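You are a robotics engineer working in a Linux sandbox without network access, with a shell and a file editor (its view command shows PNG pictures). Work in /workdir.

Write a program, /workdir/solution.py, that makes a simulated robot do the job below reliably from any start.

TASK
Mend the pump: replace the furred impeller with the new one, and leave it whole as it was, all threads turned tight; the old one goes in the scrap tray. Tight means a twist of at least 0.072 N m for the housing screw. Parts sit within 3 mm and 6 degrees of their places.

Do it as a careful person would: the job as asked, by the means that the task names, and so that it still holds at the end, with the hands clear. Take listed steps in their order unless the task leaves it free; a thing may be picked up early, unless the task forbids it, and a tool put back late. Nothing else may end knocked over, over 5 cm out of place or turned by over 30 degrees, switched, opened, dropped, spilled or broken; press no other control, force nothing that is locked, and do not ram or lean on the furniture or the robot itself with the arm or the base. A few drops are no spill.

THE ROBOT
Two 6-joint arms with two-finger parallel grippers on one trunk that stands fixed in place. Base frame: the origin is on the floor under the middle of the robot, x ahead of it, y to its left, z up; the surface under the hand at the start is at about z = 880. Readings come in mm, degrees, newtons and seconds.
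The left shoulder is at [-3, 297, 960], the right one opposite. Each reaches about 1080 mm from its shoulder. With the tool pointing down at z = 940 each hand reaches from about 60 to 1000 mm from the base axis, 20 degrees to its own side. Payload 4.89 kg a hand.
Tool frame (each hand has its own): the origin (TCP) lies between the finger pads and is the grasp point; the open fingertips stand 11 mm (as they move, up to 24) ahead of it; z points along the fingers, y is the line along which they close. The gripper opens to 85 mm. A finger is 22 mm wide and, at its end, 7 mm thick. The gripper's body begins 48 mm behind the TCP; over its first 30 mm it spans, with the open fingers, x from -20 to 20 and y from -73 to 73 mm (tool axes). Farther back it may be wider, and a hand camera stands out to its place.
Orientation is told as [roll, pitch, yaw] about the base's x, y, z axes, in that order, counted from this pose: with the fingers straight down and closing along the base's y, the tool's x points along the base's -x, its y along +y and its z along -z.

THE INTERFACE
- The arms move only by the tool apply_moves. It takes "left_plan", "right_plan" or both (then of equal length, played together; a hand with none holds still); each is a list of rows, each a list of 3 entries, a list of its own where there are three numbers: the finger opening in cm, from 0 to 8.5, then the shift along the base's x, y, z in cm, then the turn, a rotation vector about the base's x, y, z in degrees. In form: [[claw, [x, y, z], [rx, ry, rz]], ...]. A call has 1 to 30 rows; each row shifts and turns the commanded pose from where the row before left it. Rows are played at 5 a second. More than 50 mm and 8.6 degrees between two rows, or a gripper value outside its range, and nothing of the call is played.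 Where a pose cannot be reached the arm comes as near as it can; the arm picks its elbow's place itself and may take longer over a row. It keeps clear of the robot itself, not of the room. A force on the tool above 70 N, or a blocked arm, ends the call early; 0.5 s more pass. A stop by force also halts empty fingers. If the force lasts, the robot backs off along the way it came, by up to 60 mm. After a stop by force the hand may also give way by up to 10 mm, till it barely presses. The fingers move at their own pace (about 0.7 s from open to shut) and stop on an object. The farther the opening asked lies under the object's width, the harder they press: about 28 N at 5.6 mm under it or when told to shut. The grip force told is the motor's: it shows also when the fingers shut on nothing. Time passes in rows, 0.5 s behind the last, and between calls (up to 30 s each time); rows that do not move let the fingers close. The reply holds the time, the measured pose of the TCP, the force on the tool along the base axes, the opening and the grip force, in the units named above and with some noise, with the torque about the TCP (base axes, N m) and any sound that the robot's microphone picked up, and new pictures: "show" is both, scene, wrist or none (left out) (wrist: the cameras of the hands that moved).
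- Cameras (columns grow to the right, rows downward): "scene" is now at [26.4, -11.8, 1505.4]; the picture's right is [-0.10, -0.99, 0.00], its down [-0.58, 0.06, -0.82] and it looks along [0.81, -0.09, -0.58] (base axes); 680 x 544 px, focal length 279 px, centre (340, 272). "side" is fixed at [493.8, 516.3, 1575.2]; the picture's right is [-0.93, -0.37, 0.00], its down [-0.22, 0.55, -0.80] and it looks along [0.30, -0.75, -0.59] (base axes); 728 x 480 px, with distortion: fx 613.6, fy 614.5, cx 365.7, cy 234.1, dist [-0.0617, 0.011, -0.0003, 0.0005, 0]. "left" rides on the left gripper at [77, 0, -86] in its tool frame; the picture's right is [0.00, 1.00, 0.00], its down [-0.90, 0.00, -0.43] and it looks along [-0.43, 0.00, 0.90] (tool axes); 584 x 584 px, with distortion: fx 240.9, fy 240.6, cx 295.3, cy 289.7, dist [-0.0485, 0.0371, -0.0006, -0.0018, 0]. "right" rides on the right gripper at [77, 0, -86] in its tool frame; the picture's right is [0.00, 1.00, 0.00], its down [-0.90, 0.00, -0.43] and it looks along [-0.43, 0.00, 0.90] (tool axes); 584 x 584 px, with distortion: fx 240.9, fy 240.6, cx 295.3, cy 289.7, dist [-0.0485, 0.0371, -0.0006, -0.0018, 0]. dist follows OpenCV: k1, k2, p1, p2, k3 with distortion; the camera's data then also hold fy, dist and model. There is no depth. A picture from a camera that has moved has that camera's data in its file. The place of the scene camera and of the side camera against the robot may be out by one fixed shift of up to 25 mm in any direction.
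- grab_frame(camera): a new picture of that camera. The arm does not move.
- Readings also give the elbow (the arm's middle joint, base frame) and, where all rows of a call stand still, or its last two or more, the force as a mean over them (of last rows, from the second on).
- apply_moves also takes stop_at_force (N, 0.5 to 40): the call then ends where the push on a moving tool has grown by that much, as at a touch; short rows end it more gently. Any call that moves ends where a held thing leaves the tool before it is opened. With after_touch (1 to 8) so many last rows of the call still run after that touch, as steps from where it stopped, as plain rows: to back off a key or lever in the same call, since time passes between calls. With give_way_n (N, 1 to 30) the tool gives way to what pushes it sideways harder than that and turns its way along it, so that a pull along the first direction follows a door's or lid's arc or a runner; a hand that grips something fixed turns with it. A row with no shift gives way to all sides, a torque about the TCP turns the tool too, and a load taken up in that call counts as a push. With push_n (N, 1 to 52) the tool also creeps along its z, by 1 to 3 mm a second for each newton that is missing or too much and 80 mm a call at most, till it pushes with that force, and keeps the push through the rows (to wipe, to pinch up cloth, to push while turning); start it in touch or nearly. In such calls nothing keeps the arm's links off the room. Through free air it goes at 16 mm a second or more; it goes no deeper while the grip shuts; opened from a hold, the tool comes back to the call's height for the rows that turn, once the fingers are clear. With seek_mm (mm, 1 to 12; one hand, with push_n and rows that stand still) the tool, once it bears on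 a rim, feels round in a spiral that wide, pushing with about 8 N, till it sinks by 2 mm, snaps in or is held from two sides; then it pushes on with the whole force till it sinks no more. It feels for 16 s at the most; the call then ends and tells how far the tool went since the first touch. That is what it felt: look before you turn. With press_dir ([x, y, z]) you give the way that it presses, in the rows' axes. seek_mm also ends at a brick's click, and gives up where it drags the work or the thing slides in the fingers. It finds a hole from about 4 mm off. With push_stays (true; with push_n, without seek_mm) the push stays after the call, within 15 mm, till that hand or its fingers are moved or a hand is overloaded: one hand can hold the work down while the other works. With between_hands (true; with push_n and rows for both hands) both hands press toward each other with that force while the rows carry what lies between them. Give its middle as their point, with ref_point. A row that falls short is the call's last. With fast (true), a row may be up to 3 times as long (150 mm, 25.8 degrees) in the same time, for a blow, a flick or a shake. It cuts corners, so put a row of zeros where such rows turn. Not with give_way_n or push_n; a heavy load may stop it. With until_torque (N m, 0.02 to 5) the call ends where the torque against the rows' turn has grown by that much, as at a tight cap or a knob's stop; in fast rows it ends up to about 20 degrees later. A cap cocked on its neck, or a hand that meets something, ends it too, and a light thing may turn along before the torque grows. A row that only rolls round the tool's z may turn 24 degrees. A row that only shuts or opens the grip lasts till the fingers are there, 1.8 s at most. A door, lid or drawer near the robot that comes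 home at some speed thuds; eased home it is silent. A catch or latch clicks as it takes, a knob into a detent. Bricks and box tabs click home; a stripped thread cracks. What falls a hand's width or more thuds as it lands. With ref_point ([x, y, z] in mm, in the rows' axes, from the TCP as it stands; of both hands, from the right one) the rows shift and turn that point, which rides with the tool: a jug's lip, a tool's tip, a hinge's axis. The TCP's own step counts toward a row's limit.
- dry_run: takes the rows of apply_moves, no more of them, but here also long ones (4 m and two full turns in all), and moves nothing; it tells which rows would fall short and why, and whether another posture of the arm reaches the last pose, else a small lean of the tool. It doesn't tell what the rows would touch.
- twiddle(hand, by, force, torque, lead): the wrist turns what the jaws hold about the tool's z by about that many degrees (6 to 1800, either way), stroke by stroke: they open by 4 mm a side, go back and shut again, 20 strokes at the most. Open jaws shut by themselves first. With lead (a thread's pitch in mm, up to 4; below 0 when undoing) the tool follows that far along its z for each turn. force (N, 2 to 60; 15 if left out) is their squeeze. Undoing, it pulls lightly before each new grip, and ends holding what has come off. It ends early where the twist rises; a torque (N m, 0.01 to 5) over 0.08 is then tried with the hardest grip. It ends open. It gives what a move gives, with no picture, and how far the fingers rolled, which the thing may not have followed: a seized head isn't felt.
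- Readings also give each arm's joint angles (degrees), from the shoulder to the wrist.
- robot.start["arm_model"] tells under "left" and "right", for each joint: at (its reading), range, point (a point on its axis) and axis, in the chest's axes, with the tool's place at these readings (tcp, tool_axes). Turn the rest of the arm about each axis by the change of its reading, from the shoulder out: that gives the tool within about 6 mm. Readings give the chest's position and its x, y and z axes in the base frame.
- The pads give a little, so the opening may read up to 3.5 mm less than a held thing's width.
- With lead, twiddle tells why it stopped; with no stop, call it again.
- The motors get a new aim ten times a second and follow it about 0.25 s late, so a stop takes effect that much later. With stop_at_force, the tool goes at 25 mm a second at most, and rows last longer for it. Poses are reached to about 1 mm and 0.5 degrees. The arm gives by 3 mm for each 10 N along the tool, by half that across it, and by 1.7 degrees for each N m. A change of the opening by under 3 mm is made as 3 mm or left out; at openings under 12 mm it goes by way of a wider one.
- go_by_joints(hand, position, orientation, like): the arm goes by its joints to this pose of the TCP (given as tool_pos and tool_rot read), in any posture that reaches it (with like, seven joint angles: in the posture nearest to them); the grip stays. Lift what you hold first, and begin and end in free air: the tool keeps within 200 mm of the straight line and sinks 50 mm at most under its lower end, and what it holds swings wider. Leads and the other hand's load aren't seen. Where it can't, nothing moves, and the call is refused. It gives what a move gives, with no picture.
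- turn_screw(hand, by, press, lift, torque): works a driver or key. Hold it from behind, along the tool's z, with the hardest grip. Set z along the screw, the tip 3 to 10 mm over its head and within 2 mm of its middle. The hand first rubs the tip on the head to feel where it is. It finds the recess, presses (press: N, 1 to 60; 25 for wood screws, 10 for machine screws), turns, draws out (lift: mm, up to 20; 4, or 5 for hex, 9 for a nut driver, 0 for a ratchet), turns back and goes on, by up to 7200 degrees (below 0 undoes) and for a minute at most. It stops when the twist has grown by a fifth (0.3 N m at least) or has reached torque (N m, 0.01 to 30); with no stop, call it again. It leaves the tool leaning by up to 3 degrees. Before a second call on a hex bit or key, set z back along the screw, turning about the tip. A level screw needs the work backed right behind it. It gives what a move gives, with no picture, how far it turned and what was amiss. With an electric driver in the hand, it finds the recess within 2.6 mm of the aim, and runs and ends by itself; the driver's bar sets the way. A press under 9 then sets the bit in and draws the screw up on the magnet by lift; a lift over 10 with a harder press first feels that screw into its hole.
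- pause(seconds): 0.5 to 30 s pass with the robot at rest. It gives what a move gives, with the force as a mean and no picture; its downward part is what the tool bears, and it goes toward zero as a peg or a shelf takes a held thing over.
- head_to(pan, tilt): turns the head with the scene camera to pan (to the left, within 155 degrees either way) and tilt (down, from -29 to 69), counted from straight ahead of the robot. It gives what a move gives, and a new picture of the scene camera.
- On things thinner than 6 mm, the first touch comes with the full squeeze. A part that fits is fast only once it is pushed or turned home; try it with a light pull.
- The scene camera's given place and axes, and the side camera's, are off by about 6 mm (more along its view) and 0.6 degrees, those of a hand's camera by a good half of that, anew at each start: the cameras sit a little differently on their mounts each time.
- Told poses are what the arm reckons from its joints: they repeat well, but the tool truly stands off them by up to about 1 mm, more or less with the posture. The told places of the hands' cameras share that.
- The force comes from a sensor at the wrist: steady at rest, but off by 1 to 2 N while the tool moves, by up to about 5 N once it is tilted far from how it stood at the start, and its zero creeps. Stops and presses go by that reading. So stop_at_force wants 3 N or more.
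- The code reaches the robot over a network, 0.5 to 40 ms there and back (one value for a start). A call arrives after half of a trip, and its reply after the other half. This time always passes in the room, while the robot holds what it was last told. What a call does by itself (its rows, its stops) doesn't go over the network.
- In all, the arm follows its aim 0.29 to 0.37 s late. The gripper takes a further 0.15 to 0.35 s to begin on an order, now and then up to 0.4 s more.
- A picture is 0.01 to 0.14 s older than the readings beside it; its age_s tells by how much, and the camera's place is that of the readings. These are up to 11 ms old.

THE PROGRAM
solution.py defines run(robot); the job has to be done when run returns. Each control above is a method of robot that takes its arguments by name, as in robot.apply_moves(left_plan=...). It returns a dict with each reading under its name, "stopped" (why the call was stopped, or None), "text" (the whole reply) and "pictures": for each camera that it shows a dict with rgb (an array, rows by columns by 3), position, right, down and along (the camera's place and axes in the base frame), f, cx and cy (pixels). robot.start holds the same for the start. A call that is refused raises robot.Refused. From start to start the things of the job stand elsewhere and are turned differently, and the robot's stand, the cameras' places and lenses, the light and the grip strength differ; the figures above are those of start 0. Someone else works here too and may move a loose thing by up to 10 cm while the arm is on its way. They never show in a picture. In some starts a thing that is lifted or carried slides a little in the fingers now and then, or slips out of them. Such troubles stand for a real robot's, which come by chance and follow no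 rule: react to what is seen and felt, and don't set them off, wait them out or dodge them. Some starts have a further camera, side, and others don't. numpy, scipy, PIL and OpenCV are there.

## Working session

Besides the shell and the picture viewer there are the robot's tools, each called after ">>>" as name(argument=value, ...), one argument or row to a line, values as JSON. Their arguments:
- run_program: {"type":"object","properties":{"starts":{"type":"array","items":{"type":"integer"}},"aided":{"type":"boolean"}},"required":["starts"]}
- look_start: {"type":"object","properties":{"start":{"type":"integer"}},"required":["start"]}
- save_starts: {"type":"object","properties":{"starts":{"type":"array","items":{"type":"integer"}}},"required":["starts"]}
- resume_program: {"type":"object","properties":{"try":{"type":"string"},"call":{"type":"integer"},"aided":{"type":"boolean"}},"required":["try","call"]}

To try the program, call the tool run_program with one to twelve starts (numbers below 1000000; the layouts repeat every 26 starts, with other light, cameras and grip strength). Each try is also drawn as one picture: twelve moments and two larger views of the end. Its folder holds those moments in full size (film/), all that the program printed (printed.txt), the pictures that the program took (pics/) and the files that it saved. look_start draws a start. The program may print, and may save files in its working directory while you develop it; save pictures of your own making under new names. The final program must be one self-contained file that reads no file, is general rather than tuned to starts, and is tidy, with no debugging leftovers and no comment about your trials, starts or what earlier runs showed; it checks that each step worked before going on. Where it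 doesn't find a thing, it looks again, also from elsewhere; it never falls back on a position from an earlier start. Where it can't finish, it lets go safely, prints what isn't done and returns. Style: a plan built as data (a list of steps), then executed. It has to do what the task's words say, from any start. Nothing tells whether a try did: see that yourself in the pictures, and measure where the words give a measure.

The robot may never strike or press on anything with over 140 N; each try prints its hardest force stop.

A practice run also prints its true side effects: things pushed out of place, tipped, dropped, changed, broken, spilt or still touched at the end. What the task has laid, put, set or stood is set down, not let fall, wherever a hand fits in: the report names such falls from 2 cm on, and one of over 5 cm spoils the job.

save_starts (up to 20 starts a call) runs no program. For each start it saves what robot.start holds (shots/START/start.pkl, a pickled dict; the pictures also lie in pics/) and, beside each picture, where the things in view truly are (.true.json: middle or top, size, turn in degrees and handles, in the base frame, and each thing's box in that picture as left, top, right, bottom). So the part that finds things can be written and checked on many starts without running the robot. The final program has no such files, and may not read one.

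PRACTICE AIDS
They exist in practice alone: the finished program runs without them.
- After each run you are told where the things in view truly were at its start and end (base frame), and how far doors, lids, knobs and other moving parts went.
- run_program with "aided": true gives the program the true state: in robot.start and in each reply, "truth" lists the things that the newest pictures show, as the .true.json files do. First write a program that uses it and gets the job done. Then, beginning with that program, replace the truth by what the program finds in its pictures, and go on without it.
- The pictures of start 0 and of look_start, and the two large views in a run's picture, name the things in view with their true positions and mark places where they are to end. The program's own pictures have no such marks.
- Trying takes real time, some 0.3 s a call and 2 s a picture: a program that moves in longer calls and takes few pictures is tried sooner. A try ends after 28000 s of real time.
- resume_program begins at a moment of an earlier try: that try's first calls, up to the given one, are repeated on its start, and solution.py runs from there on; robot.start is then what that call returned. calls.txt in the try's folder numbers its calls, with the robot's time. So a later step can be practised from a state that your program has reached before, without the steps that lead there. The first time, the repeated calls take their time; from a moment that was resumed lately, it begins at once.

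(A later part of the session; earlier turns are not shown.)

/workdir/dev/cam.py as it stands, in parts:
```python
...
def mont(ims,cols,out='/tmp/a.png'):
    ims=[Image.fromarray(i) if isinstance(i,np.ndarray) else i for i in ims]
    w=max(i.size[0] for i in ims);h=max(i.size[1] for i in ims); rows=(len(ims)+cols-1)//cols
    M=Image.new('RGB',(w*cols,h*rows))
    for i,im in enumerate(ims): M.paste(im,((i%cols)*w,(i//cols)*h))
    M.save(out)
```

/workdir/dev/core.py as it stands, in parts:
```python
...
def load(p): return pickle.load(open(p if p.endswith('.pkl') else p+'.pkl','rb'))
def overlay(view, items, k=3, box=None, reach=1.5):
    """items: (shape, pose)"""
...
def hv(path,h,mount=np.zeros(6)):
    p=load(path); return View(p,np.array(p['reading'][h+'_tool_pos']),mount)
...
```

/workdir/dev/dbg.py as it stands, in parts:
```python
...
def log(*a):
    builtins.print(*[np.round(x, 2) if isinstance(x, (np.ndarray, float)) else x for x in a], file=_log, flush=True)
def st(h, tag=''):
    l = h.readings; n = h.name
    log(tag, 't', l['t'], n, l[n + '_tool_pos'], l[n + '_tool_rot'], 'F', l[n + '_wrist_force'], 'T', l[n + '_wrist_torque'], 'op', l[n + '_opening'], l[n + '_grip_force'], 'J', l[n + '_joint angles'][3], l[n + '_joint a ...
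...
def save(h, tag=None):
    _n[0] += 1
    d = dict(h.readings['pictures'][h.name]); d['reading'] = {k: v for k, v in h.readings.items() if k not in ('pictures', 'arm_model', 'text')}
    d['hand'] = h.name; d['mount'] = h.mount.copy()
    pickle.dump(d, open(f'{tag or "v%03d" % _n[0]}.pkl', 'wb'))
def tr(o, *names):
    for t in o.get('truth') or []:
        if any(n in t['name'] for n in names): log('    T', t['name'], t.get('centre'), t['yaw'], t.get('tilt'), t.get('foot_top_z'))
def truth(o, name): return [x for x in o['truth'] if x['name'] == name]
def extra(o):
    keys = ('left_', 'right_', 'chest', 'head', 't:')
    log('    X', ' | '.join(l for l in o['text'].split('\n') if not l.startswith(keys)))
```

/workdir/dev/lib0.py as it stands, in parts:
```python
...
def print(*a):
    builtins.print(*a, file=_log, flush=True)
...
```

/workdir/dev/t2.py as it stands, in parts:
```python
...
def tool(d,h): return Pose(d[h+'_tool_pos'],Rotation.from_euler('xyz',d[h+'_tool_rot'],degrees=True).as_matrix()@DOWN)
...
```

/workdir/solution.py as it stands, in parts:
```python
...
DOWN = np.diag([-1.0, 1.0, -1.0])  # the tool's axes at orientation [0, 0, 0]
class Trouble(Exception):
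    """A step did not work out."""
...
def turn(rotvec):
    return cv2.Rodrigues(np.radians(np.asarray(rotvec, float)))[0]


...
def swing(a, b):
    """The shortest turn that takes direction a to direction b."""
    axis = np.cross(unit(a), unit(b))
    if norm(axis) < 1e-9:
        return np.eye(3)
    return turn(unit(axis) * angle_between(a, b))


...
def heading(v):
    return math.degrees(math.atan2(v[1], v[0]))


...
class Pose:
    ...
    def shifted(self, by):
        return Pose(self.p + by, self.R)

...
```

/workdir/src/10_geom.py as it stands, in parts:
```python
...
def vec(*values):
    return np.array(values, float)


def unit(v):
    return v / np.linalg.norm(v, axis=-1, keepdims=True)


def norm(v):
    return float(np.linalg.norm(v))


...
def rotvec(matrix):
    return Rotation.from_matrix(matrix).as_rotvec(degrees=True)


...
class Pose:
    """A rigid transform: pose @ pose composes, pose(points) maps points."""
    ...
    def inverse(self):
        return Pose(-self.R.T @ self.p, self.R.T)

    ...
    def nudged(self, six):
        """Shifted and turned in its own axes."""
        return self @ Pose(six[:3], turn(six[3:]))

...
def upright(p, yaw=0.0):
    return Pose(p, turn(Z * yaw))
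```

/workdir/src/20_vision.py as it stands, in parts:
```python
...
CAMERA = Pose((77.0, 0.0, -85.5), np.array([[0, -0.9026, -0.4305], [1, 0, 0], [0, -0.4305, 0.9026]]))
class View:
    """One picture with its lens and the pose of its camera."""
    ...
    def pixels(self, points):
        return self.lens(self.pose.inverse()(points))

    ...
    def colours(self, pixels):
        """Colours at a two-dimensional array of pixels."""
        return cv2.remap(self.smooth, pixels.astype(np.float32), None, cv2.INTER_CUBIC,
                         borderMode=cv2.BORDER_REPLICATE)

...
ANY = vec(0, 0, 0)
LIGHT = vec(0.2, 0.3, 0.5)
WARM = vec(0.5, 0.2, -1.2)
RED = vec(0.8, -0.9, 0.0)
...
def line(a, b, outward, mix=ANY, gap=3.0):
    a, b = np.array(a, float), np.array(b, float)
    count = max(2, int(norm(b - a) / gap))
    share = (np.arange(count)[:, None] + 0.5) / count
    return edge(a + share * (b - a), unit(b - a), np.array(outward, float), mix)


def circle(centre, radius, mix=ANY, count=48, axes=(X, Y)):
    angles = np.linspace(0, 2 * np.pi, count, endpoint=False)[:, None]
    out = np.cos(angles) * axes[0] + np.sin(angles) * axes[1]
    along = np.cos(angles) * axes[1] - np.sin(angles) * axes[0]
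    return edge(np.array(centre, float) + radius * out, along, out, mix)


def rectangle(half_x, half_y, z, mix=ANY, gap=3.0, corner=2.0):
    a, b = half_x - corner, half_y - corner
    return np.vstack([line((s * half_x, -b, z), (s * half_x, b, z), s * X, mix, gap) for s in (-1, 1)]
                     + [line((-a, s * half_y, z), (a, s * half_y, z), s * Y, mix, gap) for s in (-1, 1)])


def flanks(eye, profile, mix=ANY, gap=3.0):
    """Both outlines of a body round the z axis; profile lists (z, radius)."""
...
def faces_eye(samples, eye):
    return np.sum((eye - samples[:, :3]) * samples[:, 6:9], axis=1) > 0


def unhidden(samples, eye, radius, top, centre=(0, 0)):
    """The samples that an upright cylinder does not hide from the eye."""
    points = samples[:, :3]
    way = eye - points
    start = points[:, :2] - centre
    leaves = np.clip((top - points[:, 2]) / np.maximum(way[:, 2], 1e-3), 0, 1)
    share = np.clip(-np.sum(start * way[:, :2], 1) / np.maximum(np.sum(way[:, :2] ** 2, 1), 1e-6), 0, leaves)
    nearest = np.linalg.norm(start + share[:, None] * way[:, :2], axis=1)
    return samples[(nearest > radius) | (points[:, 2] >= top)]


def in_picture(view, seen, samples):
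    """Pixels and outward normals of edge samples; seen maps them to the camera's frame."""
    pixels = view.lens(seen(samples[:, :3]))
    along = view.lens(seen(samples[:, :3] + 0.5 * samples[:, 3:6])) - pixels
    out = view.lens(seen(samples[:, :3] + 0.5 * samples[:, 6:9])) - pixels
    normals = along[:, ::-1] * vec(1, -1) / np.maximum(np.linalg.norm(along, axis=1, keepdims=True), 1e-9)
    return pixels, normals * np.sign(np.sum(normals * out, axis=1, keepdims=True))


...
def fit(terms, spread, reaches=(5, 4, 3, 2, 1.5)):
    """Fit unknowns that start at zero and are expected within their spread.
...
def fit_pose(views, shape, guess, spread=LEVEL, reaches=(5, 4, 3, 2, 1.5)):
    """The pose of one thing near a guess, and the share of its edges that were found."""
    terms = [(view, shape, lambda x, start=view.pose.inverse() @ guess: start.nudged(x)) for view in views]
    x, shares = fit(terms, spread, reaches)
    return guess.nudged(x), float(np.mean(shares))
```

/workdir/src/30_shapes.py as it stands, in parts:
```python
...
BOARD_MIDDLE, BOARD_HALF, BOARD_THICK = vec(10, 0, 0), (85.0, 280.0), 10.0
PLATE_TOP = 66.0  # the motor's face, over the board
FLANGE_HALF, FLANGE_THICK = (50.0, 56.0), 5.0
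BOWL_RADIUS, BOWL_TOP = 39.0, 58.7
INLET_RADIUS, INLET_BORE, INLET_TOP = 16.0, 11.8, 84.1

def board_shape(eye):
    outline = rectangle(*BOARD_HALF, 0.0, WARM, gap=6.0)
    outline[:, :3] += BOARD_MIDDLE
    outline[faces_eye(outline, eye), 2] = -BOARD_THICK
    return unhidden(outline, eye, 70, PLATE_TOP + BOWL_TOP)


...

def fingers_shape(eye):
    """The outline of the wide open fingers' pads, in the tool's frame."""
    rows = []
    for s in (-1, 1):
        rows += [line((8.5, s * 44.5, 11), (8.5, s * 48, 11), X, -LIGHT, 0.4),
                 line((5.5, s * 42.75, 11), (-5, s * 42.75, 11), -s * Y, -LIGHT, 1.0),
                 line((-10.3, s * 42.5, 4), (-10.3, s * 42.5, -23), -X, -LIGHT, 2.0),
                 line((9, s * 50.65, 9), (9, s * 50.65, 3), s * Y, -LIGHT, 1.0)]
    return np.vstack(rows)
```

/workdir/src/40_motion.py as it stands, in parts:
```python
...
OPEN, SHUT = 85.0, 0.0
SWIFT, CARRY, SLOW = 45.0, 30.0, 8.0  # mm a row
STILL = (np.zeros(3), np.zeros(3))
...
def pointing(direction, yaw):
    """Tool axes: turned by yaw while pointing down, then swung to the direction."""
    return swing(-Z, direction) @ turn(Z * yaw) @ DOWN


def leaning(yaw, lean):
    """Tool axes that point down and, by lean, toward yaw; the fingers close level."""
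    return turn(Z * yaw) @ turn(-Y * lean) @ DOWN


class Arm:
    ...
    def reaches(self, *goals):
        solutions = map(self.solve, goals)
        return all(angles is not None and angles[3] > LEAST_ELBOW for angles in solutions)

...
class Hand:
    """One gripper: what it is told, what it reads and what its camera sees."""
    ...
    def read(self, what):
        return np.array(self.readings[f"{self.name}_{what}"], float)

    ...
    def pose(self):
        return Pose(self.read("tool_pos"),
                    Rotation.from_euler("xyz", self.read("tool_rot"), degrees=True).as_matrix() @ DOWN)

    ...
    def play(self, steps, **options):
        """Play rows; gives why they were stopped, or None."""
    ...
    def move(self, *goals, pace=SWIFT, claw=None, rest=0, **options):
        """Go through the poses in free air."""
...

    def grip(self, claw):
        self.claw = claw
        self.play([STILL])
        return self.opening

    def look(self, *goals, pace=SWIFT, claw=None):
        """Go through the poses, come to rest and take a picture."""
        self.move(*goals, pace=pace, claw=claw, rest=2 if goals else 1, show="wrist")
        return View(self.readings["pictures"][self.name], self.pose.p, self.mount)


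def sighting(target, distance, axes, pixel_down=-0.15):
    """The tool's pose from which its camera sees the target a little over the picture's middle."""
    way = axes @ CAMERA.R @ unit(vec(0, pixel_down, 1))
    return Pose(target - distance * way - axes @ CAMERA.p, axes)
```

View /tmp/a.png

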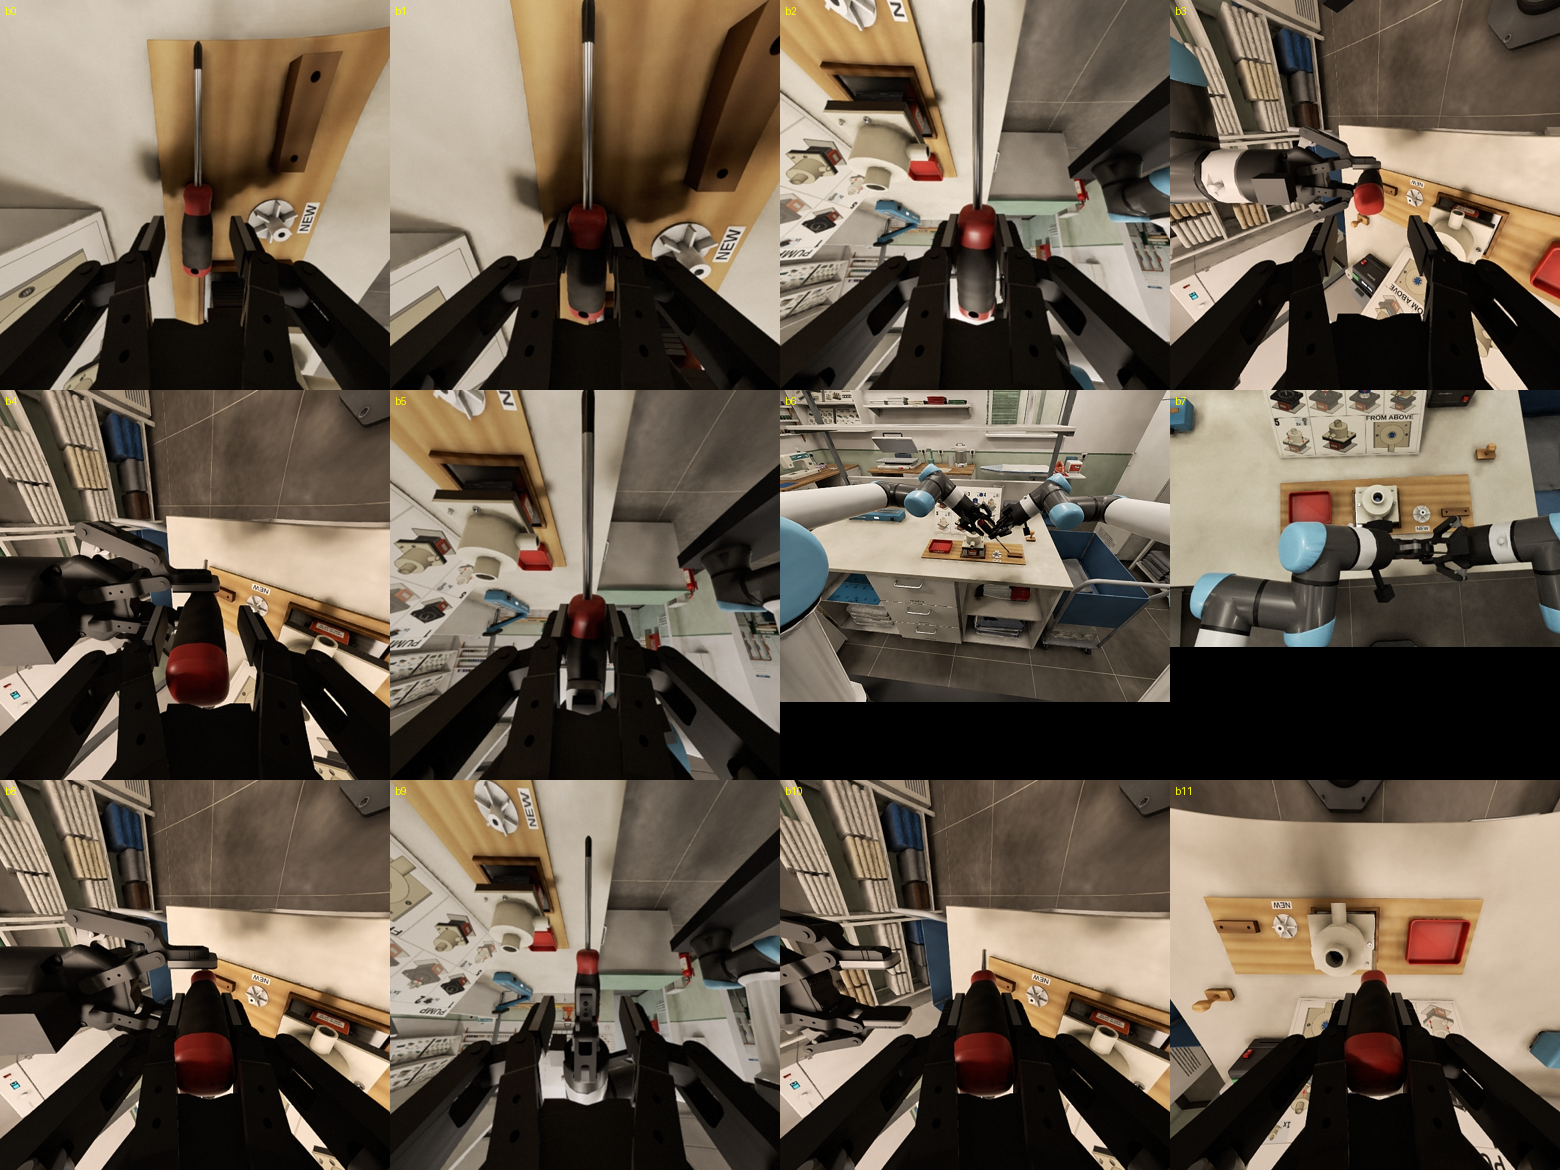

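```bash
cd /workdir/dev; cat > t10.py <<'E'
from core import *
res=pickle.load(open('cal007.pkl','rb'))
mr=res['007_start22','right'][:6]; ml=res['007_start22','left'][:6]
def V(n,h):
    p=load('../runs/004_start22/'+n); return View(p,np.array(p['reading'][h+'_tool_pos']),mr if h=='right' else ml)
def rect(v,D,k=7):
    eye=D.inverse()(v.pose.p); t=unit(eye*vec(1,1,0)); a=np.cross(Z,t)
    s=np.arange(-10,215,1/k); r=np.arange(-25,25,1/k)
    pts=D(s[None,:,None]*Z+r[:,None,None]*a)
    im=v.colours(v.pixels(pts)).clip(0,255); im=(255*(im/255)**.6).astype(np.uint8)
    im=Image.fromarray(im); d=ImageDraw.Draw(im)
    for q in range(0,211,10): d.line([(q+10)*k,0,(q+10)*k,12],fill='cyan'); d.text(((q+10)*k+2,12),str(q),fill='cyan')
    for q in range(-20,21,5): d.line([0,(q+25)*k,20,(q+25)*k],fill='cyan')
    return im
d=vec(0,-math.cos(.049),-math.sin(.049))
D=Pose((805,7,907),np.array([X,np.cross(d,X),d]).T)
v0=V('b0','right'); v1=V('b1','right')
ims=[rect(v0,D)]
for j in (7,8): ims.append(rect(hv(f'../runs/007_start22/v{j:03d}','right',mr),D))
held=v1.tool.inverse()@D
v2=V('b2','right'); ims.append(rect(V('b9','right'),v2.tool@held))
mont(ims,1)
E
python3 t10.py
```

```text
(no output)
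```

View /tmp/a.png

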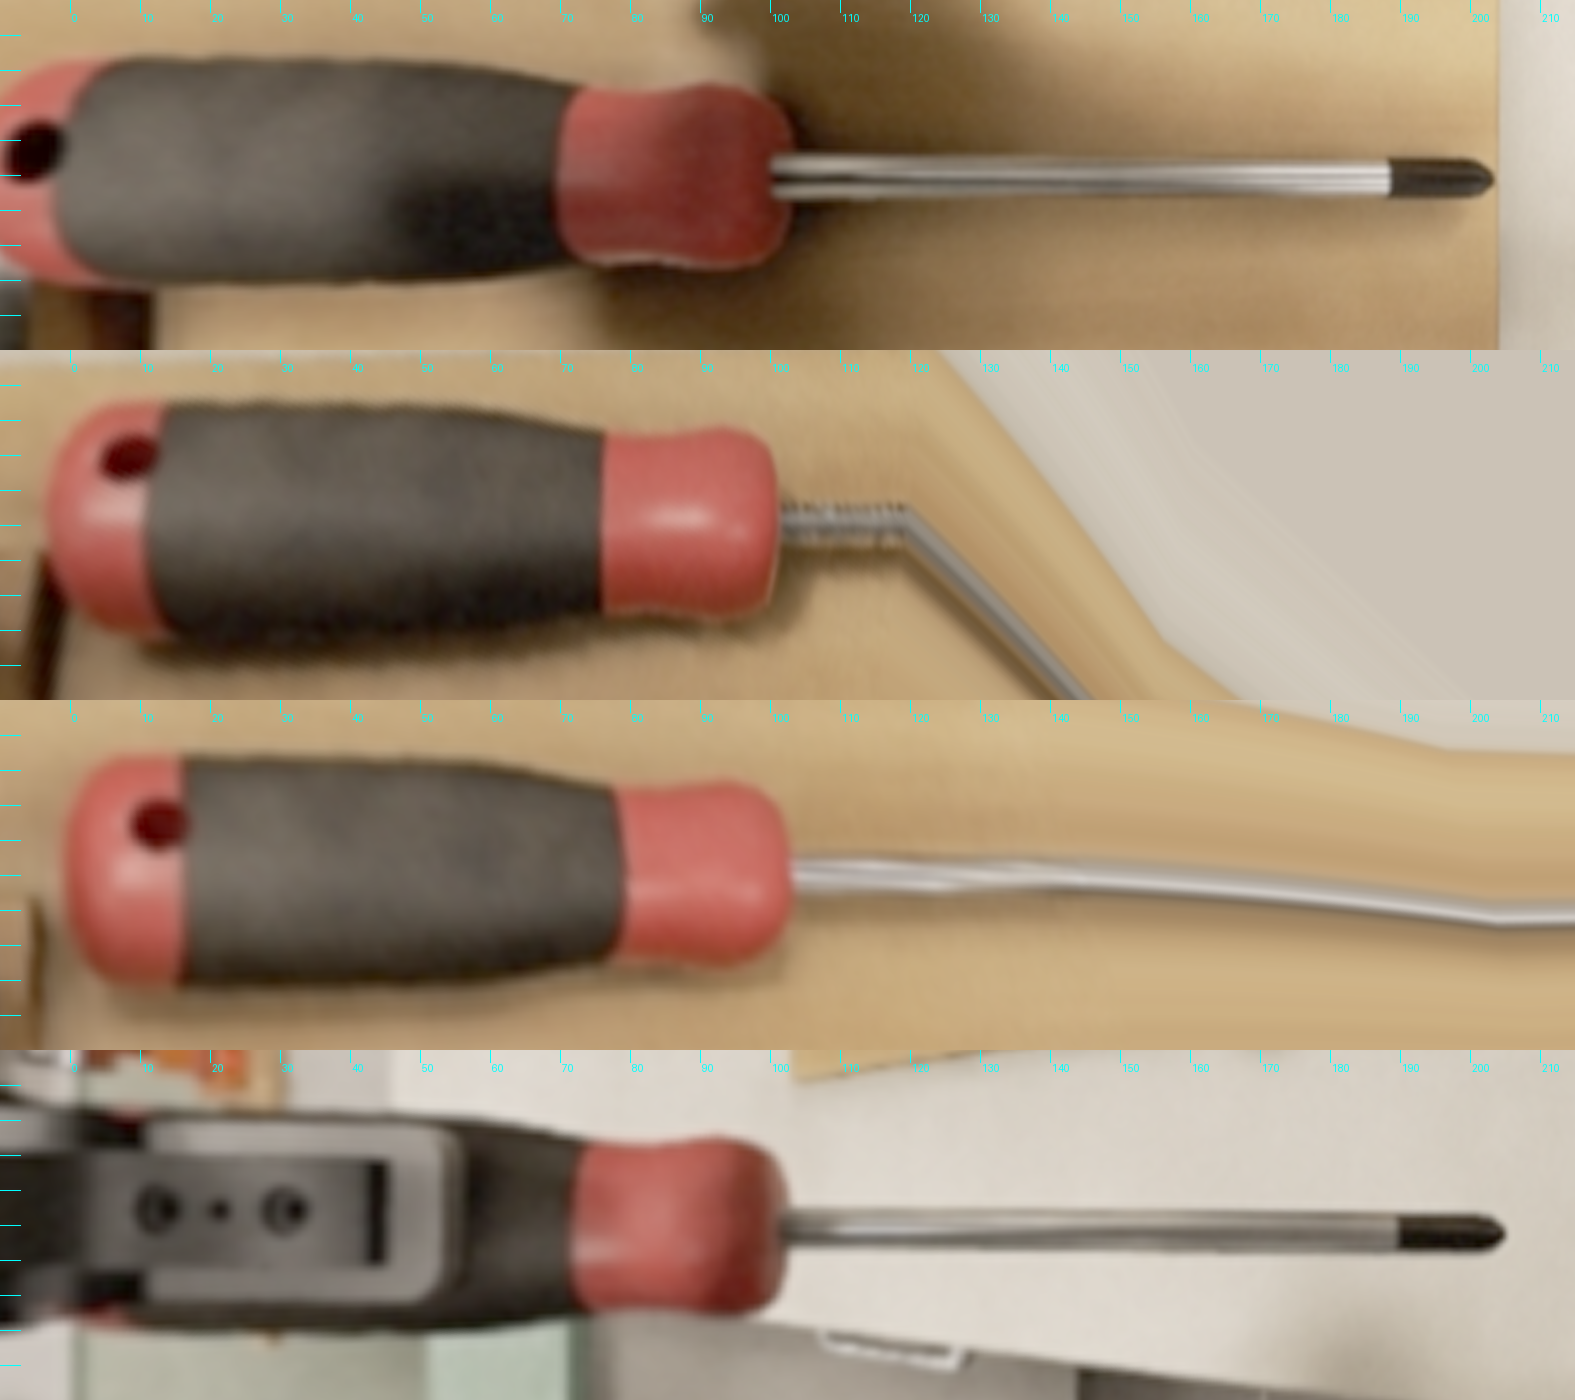

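```bash
cd /workdir/dev; python3 - <<'E'
p='../src/20_vision.py'; s=open(p).read()
a=s.index('def unhidden'); b=s.index('def in_picture')
s=s[:a]+'''def within(profile, points):
    """Which points lie inside a body round the z axis."""
    heights, radii = np.array(profile, float).T
    return np.hypot(points[..., 0], points[..., 1]) < np.interp(points[..., 2], heights, radii - 0.5, 0, 0)


def unhidden(samples, eye, solid):
    """The samples that the eye sees; solid(points) tells which points lie inside something."""
    way = eye - samples[:, :3]
    steps = np.minimum(np.geomspace(2, 200, 48), np.linalg.norm(way, axis=1, keepdims=True) - 30)
    return samples[~solid(samples[:, None, :3] + steps[..., None] * unit(way)[:, None]).any(axis=1)]


'''+s[b:]
open(p,'w').write(s)
p='../src/30_shapes.py'; s=open(p).read()
a=s.index('def board_shape'); b=s.index('def fingers_shape')
s=s[:a]+'''HOUSING = [(0, BOWL_RADIUS), (BOWL_TOP, BOWL_RADIUS), (BOWL_TOP + 0.1, INLET_RADIUS), (INLET_TOP, INLET_RADIUS)]
PUMP = [(0, 75), (PLATE_TOP + 5, 75), (PLATE_TOP + BOWL_TOP, 42), (PLATE_TOP + INLET_TOP, 18)]

# The driver's frame lies in its handle's end, with z toward the tip.
BUTT = [(0, 6), (1, 10), (3, 13), (6, 15), (14.5, 16.2)]
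GRIP = [(14.5, 16.2), (56, 16.2), (66, 15), (77.5, 12.8)]
COLLAR = [(77.5, 12.8), (84, 12.5), (93, 13.2), (98, 12), (101, 9), (102, 5)]
SHAFT = [(102.1, 2.9), (189, 2.9)]
BIT = [(189, 2.8), (200, 2.7), (204, 0.8)]
DRIVER = BUTT + GRIP + COLLAR + SHAFT + BIT
TIP = vec(0, 0, 204)


def board_shape(eye):
    outline = rectangle(*BOARD_HALF, 0.0, WARM, gap=6.0)
    outline[:, :3] += BOARD_MIDDLE
    outline[faces_eye(outline, eye), 2] = -BOARD_THICK
    return unhidden(outline, eye, lambda points: within(PUMP, points))


def housing_shape(eye):
    flange = rectangle(*FLANGE_HALF, FLANGE_THICK, LIGHT)
    flange = flange[(flange[:, 0] > -49) | (np.abs(flange[:, 1]) > 18)]
    flange[faces_eye(flange, eye), 2] = 0.3
    samples = np.vstack([flange, circle(BOWL_TOP * Z, BOWL_RADIUS, count=72),
                         flanks(eye, [(FLANGE_THICK + 3, BOWL_RADIUS), (BOWL_TOP - 2, BOWL_RADIUS)], gap=5.0)])
    return np.vstack([unhidden(samples, eye, lambda points: within(HOUSING, points)),
                      circle(INLET_TOP * Z, INLET_BORE, -LIGHT)])


def driver_shape(eye):
    rows = [flanks(eye, BUTT, RED, 1.0), flanks(eye, GRIP, -LIGHT), flanks(eye, COLLAR, RED, 1.0),
            flanks(eye, SHAFT, ANY, 4.0), flanks(eye, BIT, -LIGHT, 1.0)]
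    for (z, radius), out, mix in ((GRIP[0], Z, RED), (GRIP[-1], -Z, RED), (BIT[0], -Z, -LIGHT)):
        ring = circle(z * Z, radius, mix, 36)
        ring = ring[np.sum(unit((eye - ring[:, :3]) * vec(1, 1, 0)) * ring[:, 6:9], axis=1) > 0.5]
        ring[:, 6:9] = out
        rows.append(ring)
    return unhidden(np.vstack(rows), eye, lambda points: within(DRIVER, points))


def gripper_solid(opening):
    """Tells which points in a tool's frame lie in its gripper, with a margin."""
    def solid(points):
        x, y, z = np.abs(points[..., 0]), np.abs(points[..., 1]), points[..., 2]
        fingers = (y > opening / 2 - 1) & (y < opening / 2 + 16 + 0.6 * np.maximum(-z, 0)) & (z < 27)
        return np.where(z > -46, fingers & (x < np.where(z > -16, 14, 22)), (x < 40) & (y < 60))
    return solid


'''+s[b:]
open(p,'w').write(s)
E
cat > t11.py <<'E'
from core import *
res=pickle.load(open('cal007.pkl','rb'))
mr=res['007_start22','right'][:6]; ml=res['007_start22','left'][:6]
def V(n,h):
    p=load('../runs/004_start22/'+n); v=View(p,np.array(p['reading'][h+'_tool_pos']),mr if h=='right' else ml); v.op=p['reading'][h+'_opening']; return v
d=vec(0,-math.cos(.049),-math.sin(.049))
D=Pose((805,7,907),np.array([X,np.cross(d,X),d]).T)
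def shape_for(D,vs):
    def shape(eye):
        s=driver_shape(eye)
        for v in vs:
            T=v.tool.inverse()@D; g=gripper_solid(v.op)
            s=unhidden(s,eye,lambda p:g(T(p)))
        return s
    return shape
ims=[]
def go(vs,D,spread=vec(4,4,4,3,3,0)):
    F,sh=fit_pose(vs,shape_for(D,vs),D,spread,(8,6,4,3,2,1.5))
    e=D.inverse()@F; print(e.p.round(2),rotvec(e.R).round(2),'tip',e(TIP).round(2),round(sh,2), F.p.round(1),F(TIP).round(1))
    for v in vs: ims.append(overlay(v,[(shape_for(F,vs),F)],600))
    return F
v0=V('b0','right'); D=go([v0],D)
v1=V('b1','right'); D1=go([v1],D)
held=v1.tool.inverse()@D
v2=V('b2','right'); D2=v2.tool@held
D3=go([v2,V('b3','left')],D2)
vl=V('b10','left'); D4=go([V('b9','right'),vl],D3)
print('in left',(vl.tool.inverse()@D4).p,(vl.tool.inverse()@D4)(TIP))
mont(ims,6)
E
python3 t11.py
```

```text
[ 0.69  0.2  -0.9 ] [ 0.51 -0.39  0.  ] tip [ -0.68  -1.61 203.09] 0.63 [805.7   7.9 907.2] [ 804.3 -195.8  895.4]
[0.08 0.58 0.7 ] [ 0.63 -0.03 -0.  ] tip [-3.0000e-02 -1.6600e+00  2.0469e+02] 0.41 [805.8   7.1 907.8] [ 804.3 -196.4  893.7]
[ 0.01  1.47 -0.18] [ 0.22 -0.12 -0.  ] tip [ -0.43   0.7  203.83] 0.54 [ 599.5   41.6 1172.9] [ 599.8  -93.2 1019.8]
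[ 0.02 -2.44  0.66] [-1.51 -0.03  0.  ] tip [-7.0000e-02  2.9400e+00  2.0459e+02] 0.68 [ 599.5   43.  1170.8] [ 599.8  -95.8 1021.3]
in left [  1.56042442  -2.02937322 -42.35784249] [  1.3611601    6.97972806 161.44823848]
```

View /tmp/a.png

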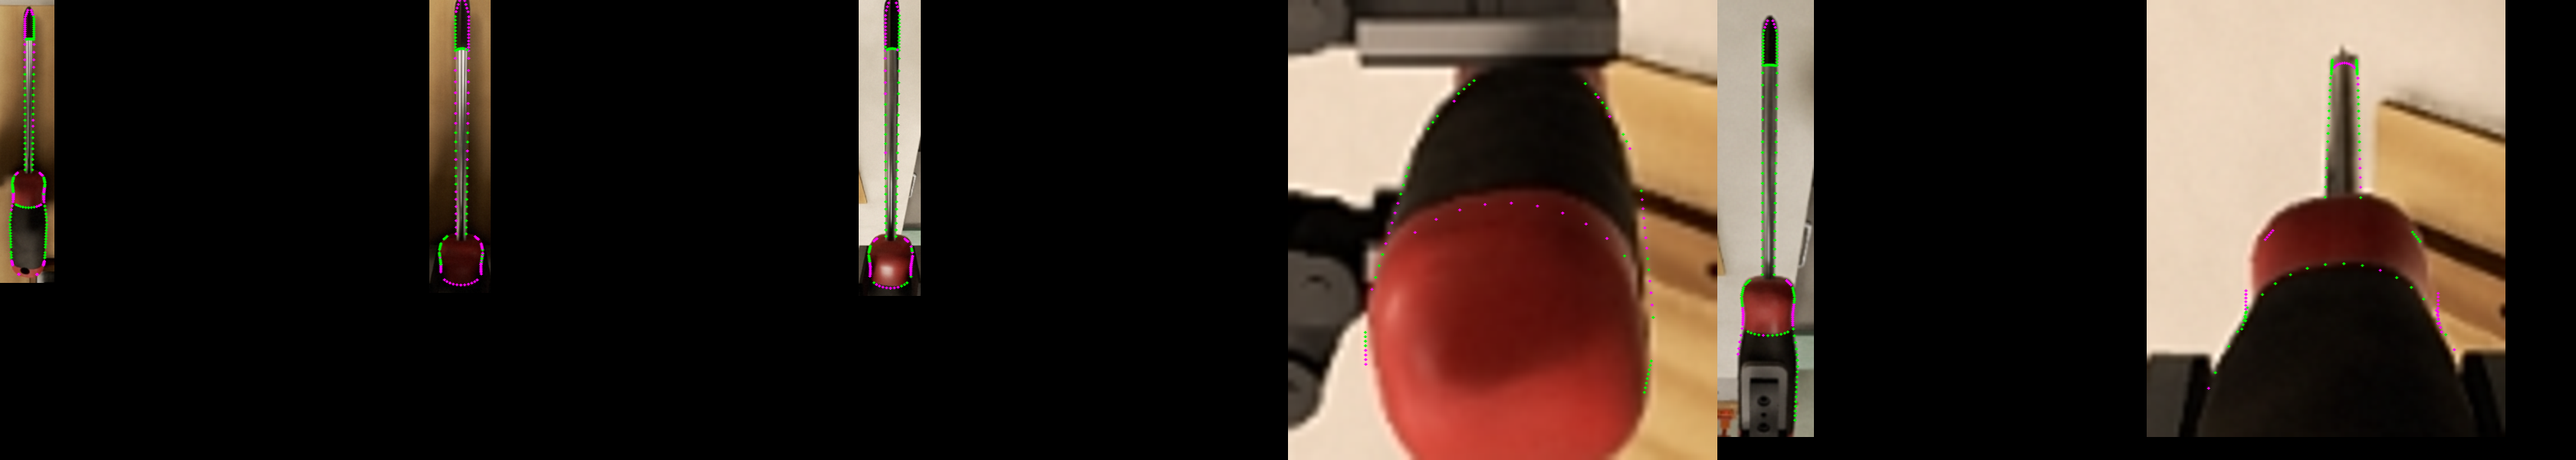

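```bash
cd /workdir/dev; cat > t12.py <<'E'
from core import *
import time
res=pickle.load(open('cal007.pkl','rb'))
for sub in (range(12),(0,5),(0,1,7),(0,4,6),(0,1,5,7),(0,2,5,8),(4,6,11)):
  print(sub)
  for run,P in (('007_start22',(745,80)),('007_start9',(795,-20))):
   for h,i0 in (('right',1),('left',13)):
    V=[hv(f'../runs/{run}/v{i0+i:03d}',h) for i in sub]
    B=upright((*P,890))
    terms=[]
    for v in V:
        terms.append((v,board_shape,lambda x,v=v:v.told.nudged(x[:6]).inverse()@B.nudged(x[6:12])))
        terms.append((v,housing_shape,lambda x,v=v:v.told.nudged(x[:6]).inverse()@B.nudged(x[6:12])@Pose((0,0,66)).nudged(x[12:])))
        terms.append((v,fingers_shape,lambda x:CAMERA.nudged(x[:6]).inverse()))
    t=time.time()
    x,sh=fit(terms,[4,4,4,.4,.4,.4,10,10,10,.1,.1,5,2,2,0,0,0,1],(16,12,9,7,5,4,3,2,1.5,1.5))
    print('  ',(x[:6]-res[run,h][:6]).round(2),(x[6:9]+x[12:15]).round(2),np.round([np.mean(sh[k::3]) for k in range(3)],2),round(time.time()-t,1))
E
python3 t12.py
```

```text
range(0, 12)
   [-0.04 -0.05 -0.05 -0.01  0.    0.02] [0.16 0.52 0.07] [0.73 0.86 0.91] 2.1
   [-0.   -0.03 -0.14 -0.01 -0.01  0.05] [ 0.14 -0.12 -0.12] [0.77 0.93 0.96] 2.1
   [ 0.02 -0.07  0.19  0.01 -0.02  0.04] [-0.23 -0.21 -0.84] [0.71 0.83 0.95] 2.0
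   [-0.09  0.23 -0.2   0.03  0.02 -0.02] [ 0.04 -0.11 -0.65] [0.68 0.89 0.94] 2.0
(0, 5)
   [ 0.37 -0.74  0.1  -0.37 -0.17  0.08] [1.04 0.9  0.67] [0.74 0.84 0.95] 0.3
   [-0.25 -0.98  0.11 -0.51  0.12  0.07] [ 1.3  -0.52  0.5 ] [0.78 0.92 0.99] 0.4
   [ 0.45 -1.04  0.5  -0.49 -0.18  0.1 ] [1.33 0.4  0.14] [0.75 0.68 0.99] 0.3
   [-0.32 -0.62  0.03 -0.41  0.12 -0.03] [ 1.32 -0.8  -0.53] [0.74 0.9  0.99] 0.3
(0, 1, 7)
   [-0.04 -0.05 -0.03 -0.   -0.01  0.02] [ 0.09  0.53 -0.02] [0.85 0.87 0.98] 0.5
   [ 0.12  0.01 -0.17  0.01 -0.07  0.04] [-0.1  -0.27 -0.03] [0.87 0.93 0.99] 0.5
   [ 0.05 -0.03  0.23  0.02 -0.02  0.05] [-0.29 -0.22 -0.88] [0.8  0.83 1.  ] 0.5
   [-0.05  0.25 -0.24  0.04  0.   -0.02] [-0.08 -0.18 -0.58] [0.79 0.92 0.96] 0.5
(0, 4, 6)
   [ 0.15 -0.12 -0.08 -0.03 -0.07  0.06] [0.27 0.4  0.28] [0.65 0.91 0.92] 0.5
   [-0.08 -0.04 -0.14 -0.01  0.02  0.02] [ 0.25  0.03 -0.28] [0.66 0.93 0.98] 0.5
   [ 0.7  -0.16 -0.08 -0.01 -0.32  0.05] [ 0.11 -0.65 -0.5 ] [0.74 0.8  0.96] 0.5
   [-0.54  0.2  -0.28  0.01  0.21 -0.07] [ 0.36  0.4  -0.51] [0.61 0.92 0.94] 0.5
(0, 1, 5, 7)
   [-0.06 -0.05 -0.07 -0.    0.    0.  ] [0.11 0.58 0.01] [0.69 0.86 0.97] 0.7
   [ 0.1   0.   -0.19  0.01 -0.06  0.03] [-0.08 -0.28 -0.  ] [0.75 0.93 0.99] 0.7
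   [ 0.05 -0.03  0.22  0.02 -0.02  0.05] [-0.25 -0.1  -0.89] [0.68 0.78 0.99] 0.7
   [-0.03  0.23 -0.25  0.04 -0.   -0.01] [-0.05 -0.22 -0.62] [0.66 0.9  0.97] 0.7
(0, 2, 5, 8)
   [-0.03 -0.1  -0.07 -0.04 -0.    0.01] [0.19 0.53 0.09] [0.72 0.9  0.89] 0.7
   [ 0.04 -0.07 -0.18 -0.02 -0.01  0.06] [ 0.09 -0.21 -0.09] [0.75 0.95 0.96] 0.7
   [ 0.12 -0.03  0.18  0.03 -0.05  0.06] [-0.06 -0.18 -1.03] [0.68 0.81 0.95] 0.7
   [-0.04  0.2  -0.22  0.    0.01  0.01] [-0.05 -0.22 -0.58] [0.67 0.93 0.97] 0.7
(4, 6, 11)
   [-0.12 -0.14 -0.03 -0.05  0.04  0.  ] [0.13 0.42 0.43] [0.57 0.85 0.93] 0.5
   [ 0.28  0.02 -0.18  0.02 -0.12  0.1 ] [ 0.21 -0.19 -0.43] [0.6  0.92 0.96] 0.5
   [ 0.06 -0.15  0.2  -0.04 -0.02  0.11] [-0.21 -0.05 -0.63] [0.59 0.86 0.96] 0.5
   [-0.25  0.22 -0.25  0.01  0.09 -0.04] [ 0.26  0.12 -0.58] [0.53 0.91 0.95] 0.5
```

```bash
cd /workdir; python3 - <<'E'
p='src/40_motion.py'; s=open(p).read()
s=s.replace('''    def grip(self, claw):''','''    def settle(self, goal, pace=CARRY):
        """Go to a pose and take out what the arm is left off it."""
        self.move(goal, pace=pace, rest=2)
        for _ in range(2):
            if norm(self.pose.p - goal.p) < 0.4 and norm(rotvec(self.pose.R @ goal.R.T)) < 0.15:
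                break
            self.aim = self.pose
            self.move(goal, rest=2)
        self.aim = self.pose

    def feel(self, shift, force=5.0, pace=4.0):
        """Move till the tool meets something; tells whether it did."""
        return bool(self.play(self.way([self.aim.shifted(shift)], pace), stop_at_force=force))

    def grip(self, claw):''')
open(p,'w').write(s)
E
cat > src/50_job.py <<'E'
# ---------------------------------------------------------------------------
# The job
# ---------------------------------------------------------------------------

DRIVER_AT_REST = Pose((60, -73, 17), turn(X * 93.2))
ON_COLLAR, ON_GRIP, FROM_BEHIND = 86.0, 42.0, 40.0  # where along the driver it is gripped
HANDING_PLACE = vec(650, 0, 1110)
SCREWS = (vec(0, -48, 0), vec(0, 48, 0))
SCREW_HEAD = 9.0


def side_grip(driver, along, like, depth=6.0):
    """The tool's pose across the driver, near the axes like, with its camera toward the tip."""
    axis = driver.R[:, 2]
    axes = swing(like[:, 0], axis) @ like
    return Pose(driver(Z * along) - depth * axes[:, 2], axes)


def rear_grip(driver, like):
    return Pose(driver(Z * FROM_BEHIND), swing(like[:, 2], driver.R[:, 2]) @ like)


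class Job:
    def __init__(self, robot):
        self.robot = robot
        self.readings = dict(robot.start)
        self.left, self.right = (Hand(robot, name, self.readings) for name in ("left", "right"))
        self.main = self.helper = None
        self.board = self.pump = None
        self.holder = self.held = None  # who holds the driver, and its pose in that tool's frame
        self.driver_home = None

    def other(self, hand):
        return self.left if hand is self.right else self.right

    def park(self, hand):
        hand.move(Pose((500, 350 * hand.side, 1200), DOWN))

    def view_point(self, hand, target, distance, yaw, lean=0.0, lowest=1085.0):
        bearing = hand.arm.bearing(target)
        pose = sighting(target, distance, leaning(bearing + yaw, lean))
        pose.p[2] = max(pose.p[2], lowest)
        for _ in range(40):
            if hand.arm.reaches(pose):
                return pose
            pose = pose.shifted(-10 * turn(Z * bearing) @ X)
        raise Trouble("there is no place to look from")

    def calibrate(self, hand):
        """Find how the hand's camera sits, from its own fingers, the board and the pump."""
        self.park(self.other(hand))
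        target = self.board(Z * 60)
        views = [hand.look(self.view_point(hand, target, distance, yaw), claw=OPEN)
                 for distance, yaw in ((340, 0), (260, -60 * hand.side), (260, 60 * hand.side))]
        board, terms = self.board, []
        for view in views:
            def board_seen(x, view=view):
                return view.told.nudged(x[:6]).inverse() @ board.nudged(x[6:12])
            terms += [(view, board_shape, board_seen),
                      (view, housing_shape, lambda x, seen=board_seen: seen(x) @ Pose(Z * PLATE_TOP).nudged(x[12:])),
                      (view, fingers_shape, lambda x: CAMERA.nudged(x[:6]).inverse())]
        x, shares = fit(terms, [4, 4, 4, 0.4, 0.4, 0.4, 10, 10, 10, 0.1, 0.1, 5, 2, 2, 0, 0, 0, 2],
                        (16, 12, 9, 7, 5, 4, 3, 2, 1.5, 1.5))
        log('calib', hand.name, x, np.array(shares))
        hand.mount = x[:6]
        self.board = upright(board.nudged(x[6:12]).p, board.nudged(x[6:12]).yaw)
        self.pump = self.board @ Pose(Z * PLATE_TOP).nudged(x[12:])

    def driver_pose(self, views, guess, spread=vec(4, 4, 4, 3, 3, 0)):
        def shape(eye):
            samples = driver_shape(eye)
            for hand in (self.left, self.right):
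                in_tool, solid = hand.pose.inverse() @ guess, gripper_solid(hand.opening)
                samples = unhidden(samples, eye, lambda points: solid(in_tool(points)))
            return samples

        pose, share = fit_pose(views, shape, guess, spread, (8, 6, 4, 3, 2, 1.5))
        e = guess.inverse() @ pose
        log('driver', e.p, rotvec(e.R), e(TIP), share)
        return pose

    def check_driver(self):
        """Look at the held driver with both hands' cameras."""
        views = [hand.look() for hand in (self.left, self.right)]
        save(self.left); save(self.right)
        driver = self.driver_pose(views, self.holder.pose @ self.held)
        self.held = self.holder.pose.inverse() @ driver
        log('held', self.holder.name, self.held.p, self.held(TIP))
        return driver

    def pick_driver(self):
        hand = self.right
        along = ON_COLLAR if self.main is self.left else ON_GRIP
        driver = self.board @ DRIVER_AT_REST
        like = turn(Z * (heading(driver.R[:, 2]) + 180)) @ DOWN
        over = side_grip(driver, ON_COLLAR, like).shifted(Z * 65)
        view = hand.look(over.shifted(Z * 110), over, claw=52); save(hand)
        driver = self.driver_home = self.driver_pose([view], driver, vec(6, 0.5, 6, 0.2, 4, 0))
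        grasp = side_grip(driver, along, like, driver(Z * along)[2] - self.board.p[2] - 26)
        grasp = side_grip(driver, along, like, 26 - (driver(Z * along)[2] - self.board.p[2]))
        hand.settle(grasp.shifted(Z * 20))
        hand.feel(-Z * 20, 8); st(hand)
        hand.grip(SHUT); st(hand, 'picked')
        self.holder, self.held = hand, hand.pose.inverse() @ driver
        hand.move(hand.aim.shifted(Z * 15), pace=SLOW)
        hand.move(hand.aim.shifted(vec(-20, -10, 190)), pace=CARRY)

    def hand_over(self, along):
        """The other hand takes the driver: across it at that place, or else from behind."""
        giver, taker = self.holder, self.other(self.holder)
        from_behind = abs(self.held.R[2, 2]) > 0.7
        if along is None or from_behind:
            across = giver if along is None else taker
            axis = unit(vec(0, across.side, -1))
            axes = {across: pointing(unit(vec(0, -across.side, -1)), -90 * across.side),
                    self.other(across): pointing(axis, 0)}
        else:
            axis = -X
            axes = {hand: turn(X * -60 * hand.side) @ DOWN for hand in (giver, taker)}
        giving = Pose(HANDING_PLACE - axes[giver] @ self.held(Z * ON_COLLAR), axes[giver])

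        def grasp(driver):
            return rear_grip(driver, axes[taker]) if along is None else side_grip(driver, along, axes[taker])

        giver.move(giving, pace=CARRY); st(giver, 'giving')
        back = -axes[taker][:, 2] * (95 if along is None else 75)
        taker.move(grasp(giving @ self.held).shifted(2 * back), grasp(giving @ self.held).shifted(back), claw=54, rest=1)
        goal = grasp(self.check_driver())
        taker.settle(goal.shifted(0.7 * back))
        if taker.play(taker.way([goal], SLOW) + [STILL], stop_at_force=8):
            raise Trouble("the hand met something on its way to the driver")
        st(taker, 'there')
        taker.grip(SHUT); st(taker, 'shut'); st(giver)
        driver = giver.pose @ self.held
        giver.grip(54); st(taker, 'alone')
        self.holder, self.held = taker, taker.pose.inverse() @ driver
        giver.move(giver.aim.nudged(vec(0, 0, -95 if from_behind else -75, 0, 0, 0)), pace=15)
        self.check_driver()
        giver.move(giver.aim.nudged(vec(0, 0, -70, 0, 0, 0)))
        self.park(giver)

    def driver_over(self, screw, height):
        """The main hand's pose that has the driver's tip that high over a screw's seat, as upright as it reaches."""
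        hand, tip = self.main, self.pump(screw + Z * height)
        bearing = hand.arm.bearing(tip)
        for lean in np.arange(0, 12, 0.25):
            axes = pointing(leaning(bearing, lean)[:, 2], 0)
            pose = Pose(tip - axes @ self.held(TIP), axes)
            if hand.arm.reaches(pose.shifted(Z * (SCREW_HEAD + 14 - height))):
                log('lean', lean)
                return pose
        raise Trouble("the screw is out of reach")
E
cat > dev/mk.sh <<'E'
#!/bin/bash
# builds an experiment: library + debug helpers + stdin
cd /workdir; cat src/[1-7]*.py dev/dbg.py - > solution.py; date
E
cat >> dev/dbg.py <<'E'
def dump(job, tag='state'):
    d = {k: v for k, v in job.__dict__.items() if k not in ('robot', 'readings', 'left', 'right')}
    def enc(v):
        if isinstance(v, Hand): return ('hand', v.name)
        if isinstance(v, Pose): return ('pose', v.p.tolist(), v.R.tolist())
        if isinstance(v, np.ndarray): return ('arr', v.tolist())
        if isinstance(v, dict): return ('dict', {k: enc(x) for k, x in v.items()})
        if isinstance(v, list): return ('list', [enc(x) for x in v])
        if isinstance(v, np.floating): return ('raw', float(v))
        return ('raw', v)
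    d = {k: enc(v) for k, v in d.items()}
    d['_hands'] = {h.name: (h.mount.tolist(), h.claw, enc(h.aim)) for h in (job.left, job.right)}
    d['_start'] = {k: job.readings[k] for k in ('arm_model', 'chest position', 'chest axes')}
    d['_t'] = job.readings['t']
    open(tag + '.txt', 'w').write(repr(d)); log('DUMP', tag, 't', job.readings['t'])
def restore(robot, d):
    class R: pass
    r = R(); r.start = dict(d['_start']); r.start.update({k: v for k, v in robot.pause(seconds=0.5).items() if k not in d['_start']})
    job = Job(r); job.robot = job.left.robot = job.right.robot = robot
    def dec(v):
        if v[0] == 'hand': return getattr(job, v[1])
        if v[0] == 'pose': return Pose(v[1], np.array(v[2]))
        if v[0] == 'arr': return np.array(v[1])
        if v[0] == 'dict': return {k: dec(x) for k, x in v[1].items()}
        if v[0] == 'list': return [dec(x) for x in v[1]]
        return v[1]
    for k, v in d.items():
        if k[0] != '_': setattr(job, k, dec(v))
    for n, (m, c, a) in d['_hands'].items():
        h = getattr(job, n); h.mount = np.array(m); h.claw = c; h.aim = dec(a)
    return job
E
dev/mk.sh <<'E'
def run(robot):
    job = Job(robot)
    H = np.array(truth(robot.start, 'pump housing')[0]['centre']) + [9, 0, 0]
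    job.board = upright((H[0], H[1], 890))
    job.main, job.helper = (job.right, job.left) if H[1] < 0 else (job.left, job.right)
    job.calibrate(job.left); job.calibrate(job.right)
    job.pick_driver()
    if job.main is job.right: job.hand_over(ON_COLLAR)
    job.hand_over(None)
    h = job.main
    dump(job, 'held')
    over = job.driver_over(SCREWS[0], SCREW_HEAD + 6)
    h.move(Pose(over.p + vec(-110, 0, 95), over.R), Pose(over.p + vec(-40, -10, 60), over.R), pace=CARRY)
    h.settle(over); st(h, 'over')
    h.look(); save(h)
    dump(job, 'over')
    for k in range(2):
        job.readings.update(robot.turn_screw(hand=h.name, by=-720, press=10, lift=4)); st(h); extra(job.readings)
        h.aim = h.pose
        tr(robot.grab_frame(camera='scene'), 'screw', 'motor')
        h.look(); save(h)
E
```

```text
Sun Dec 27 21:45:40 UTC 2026
```

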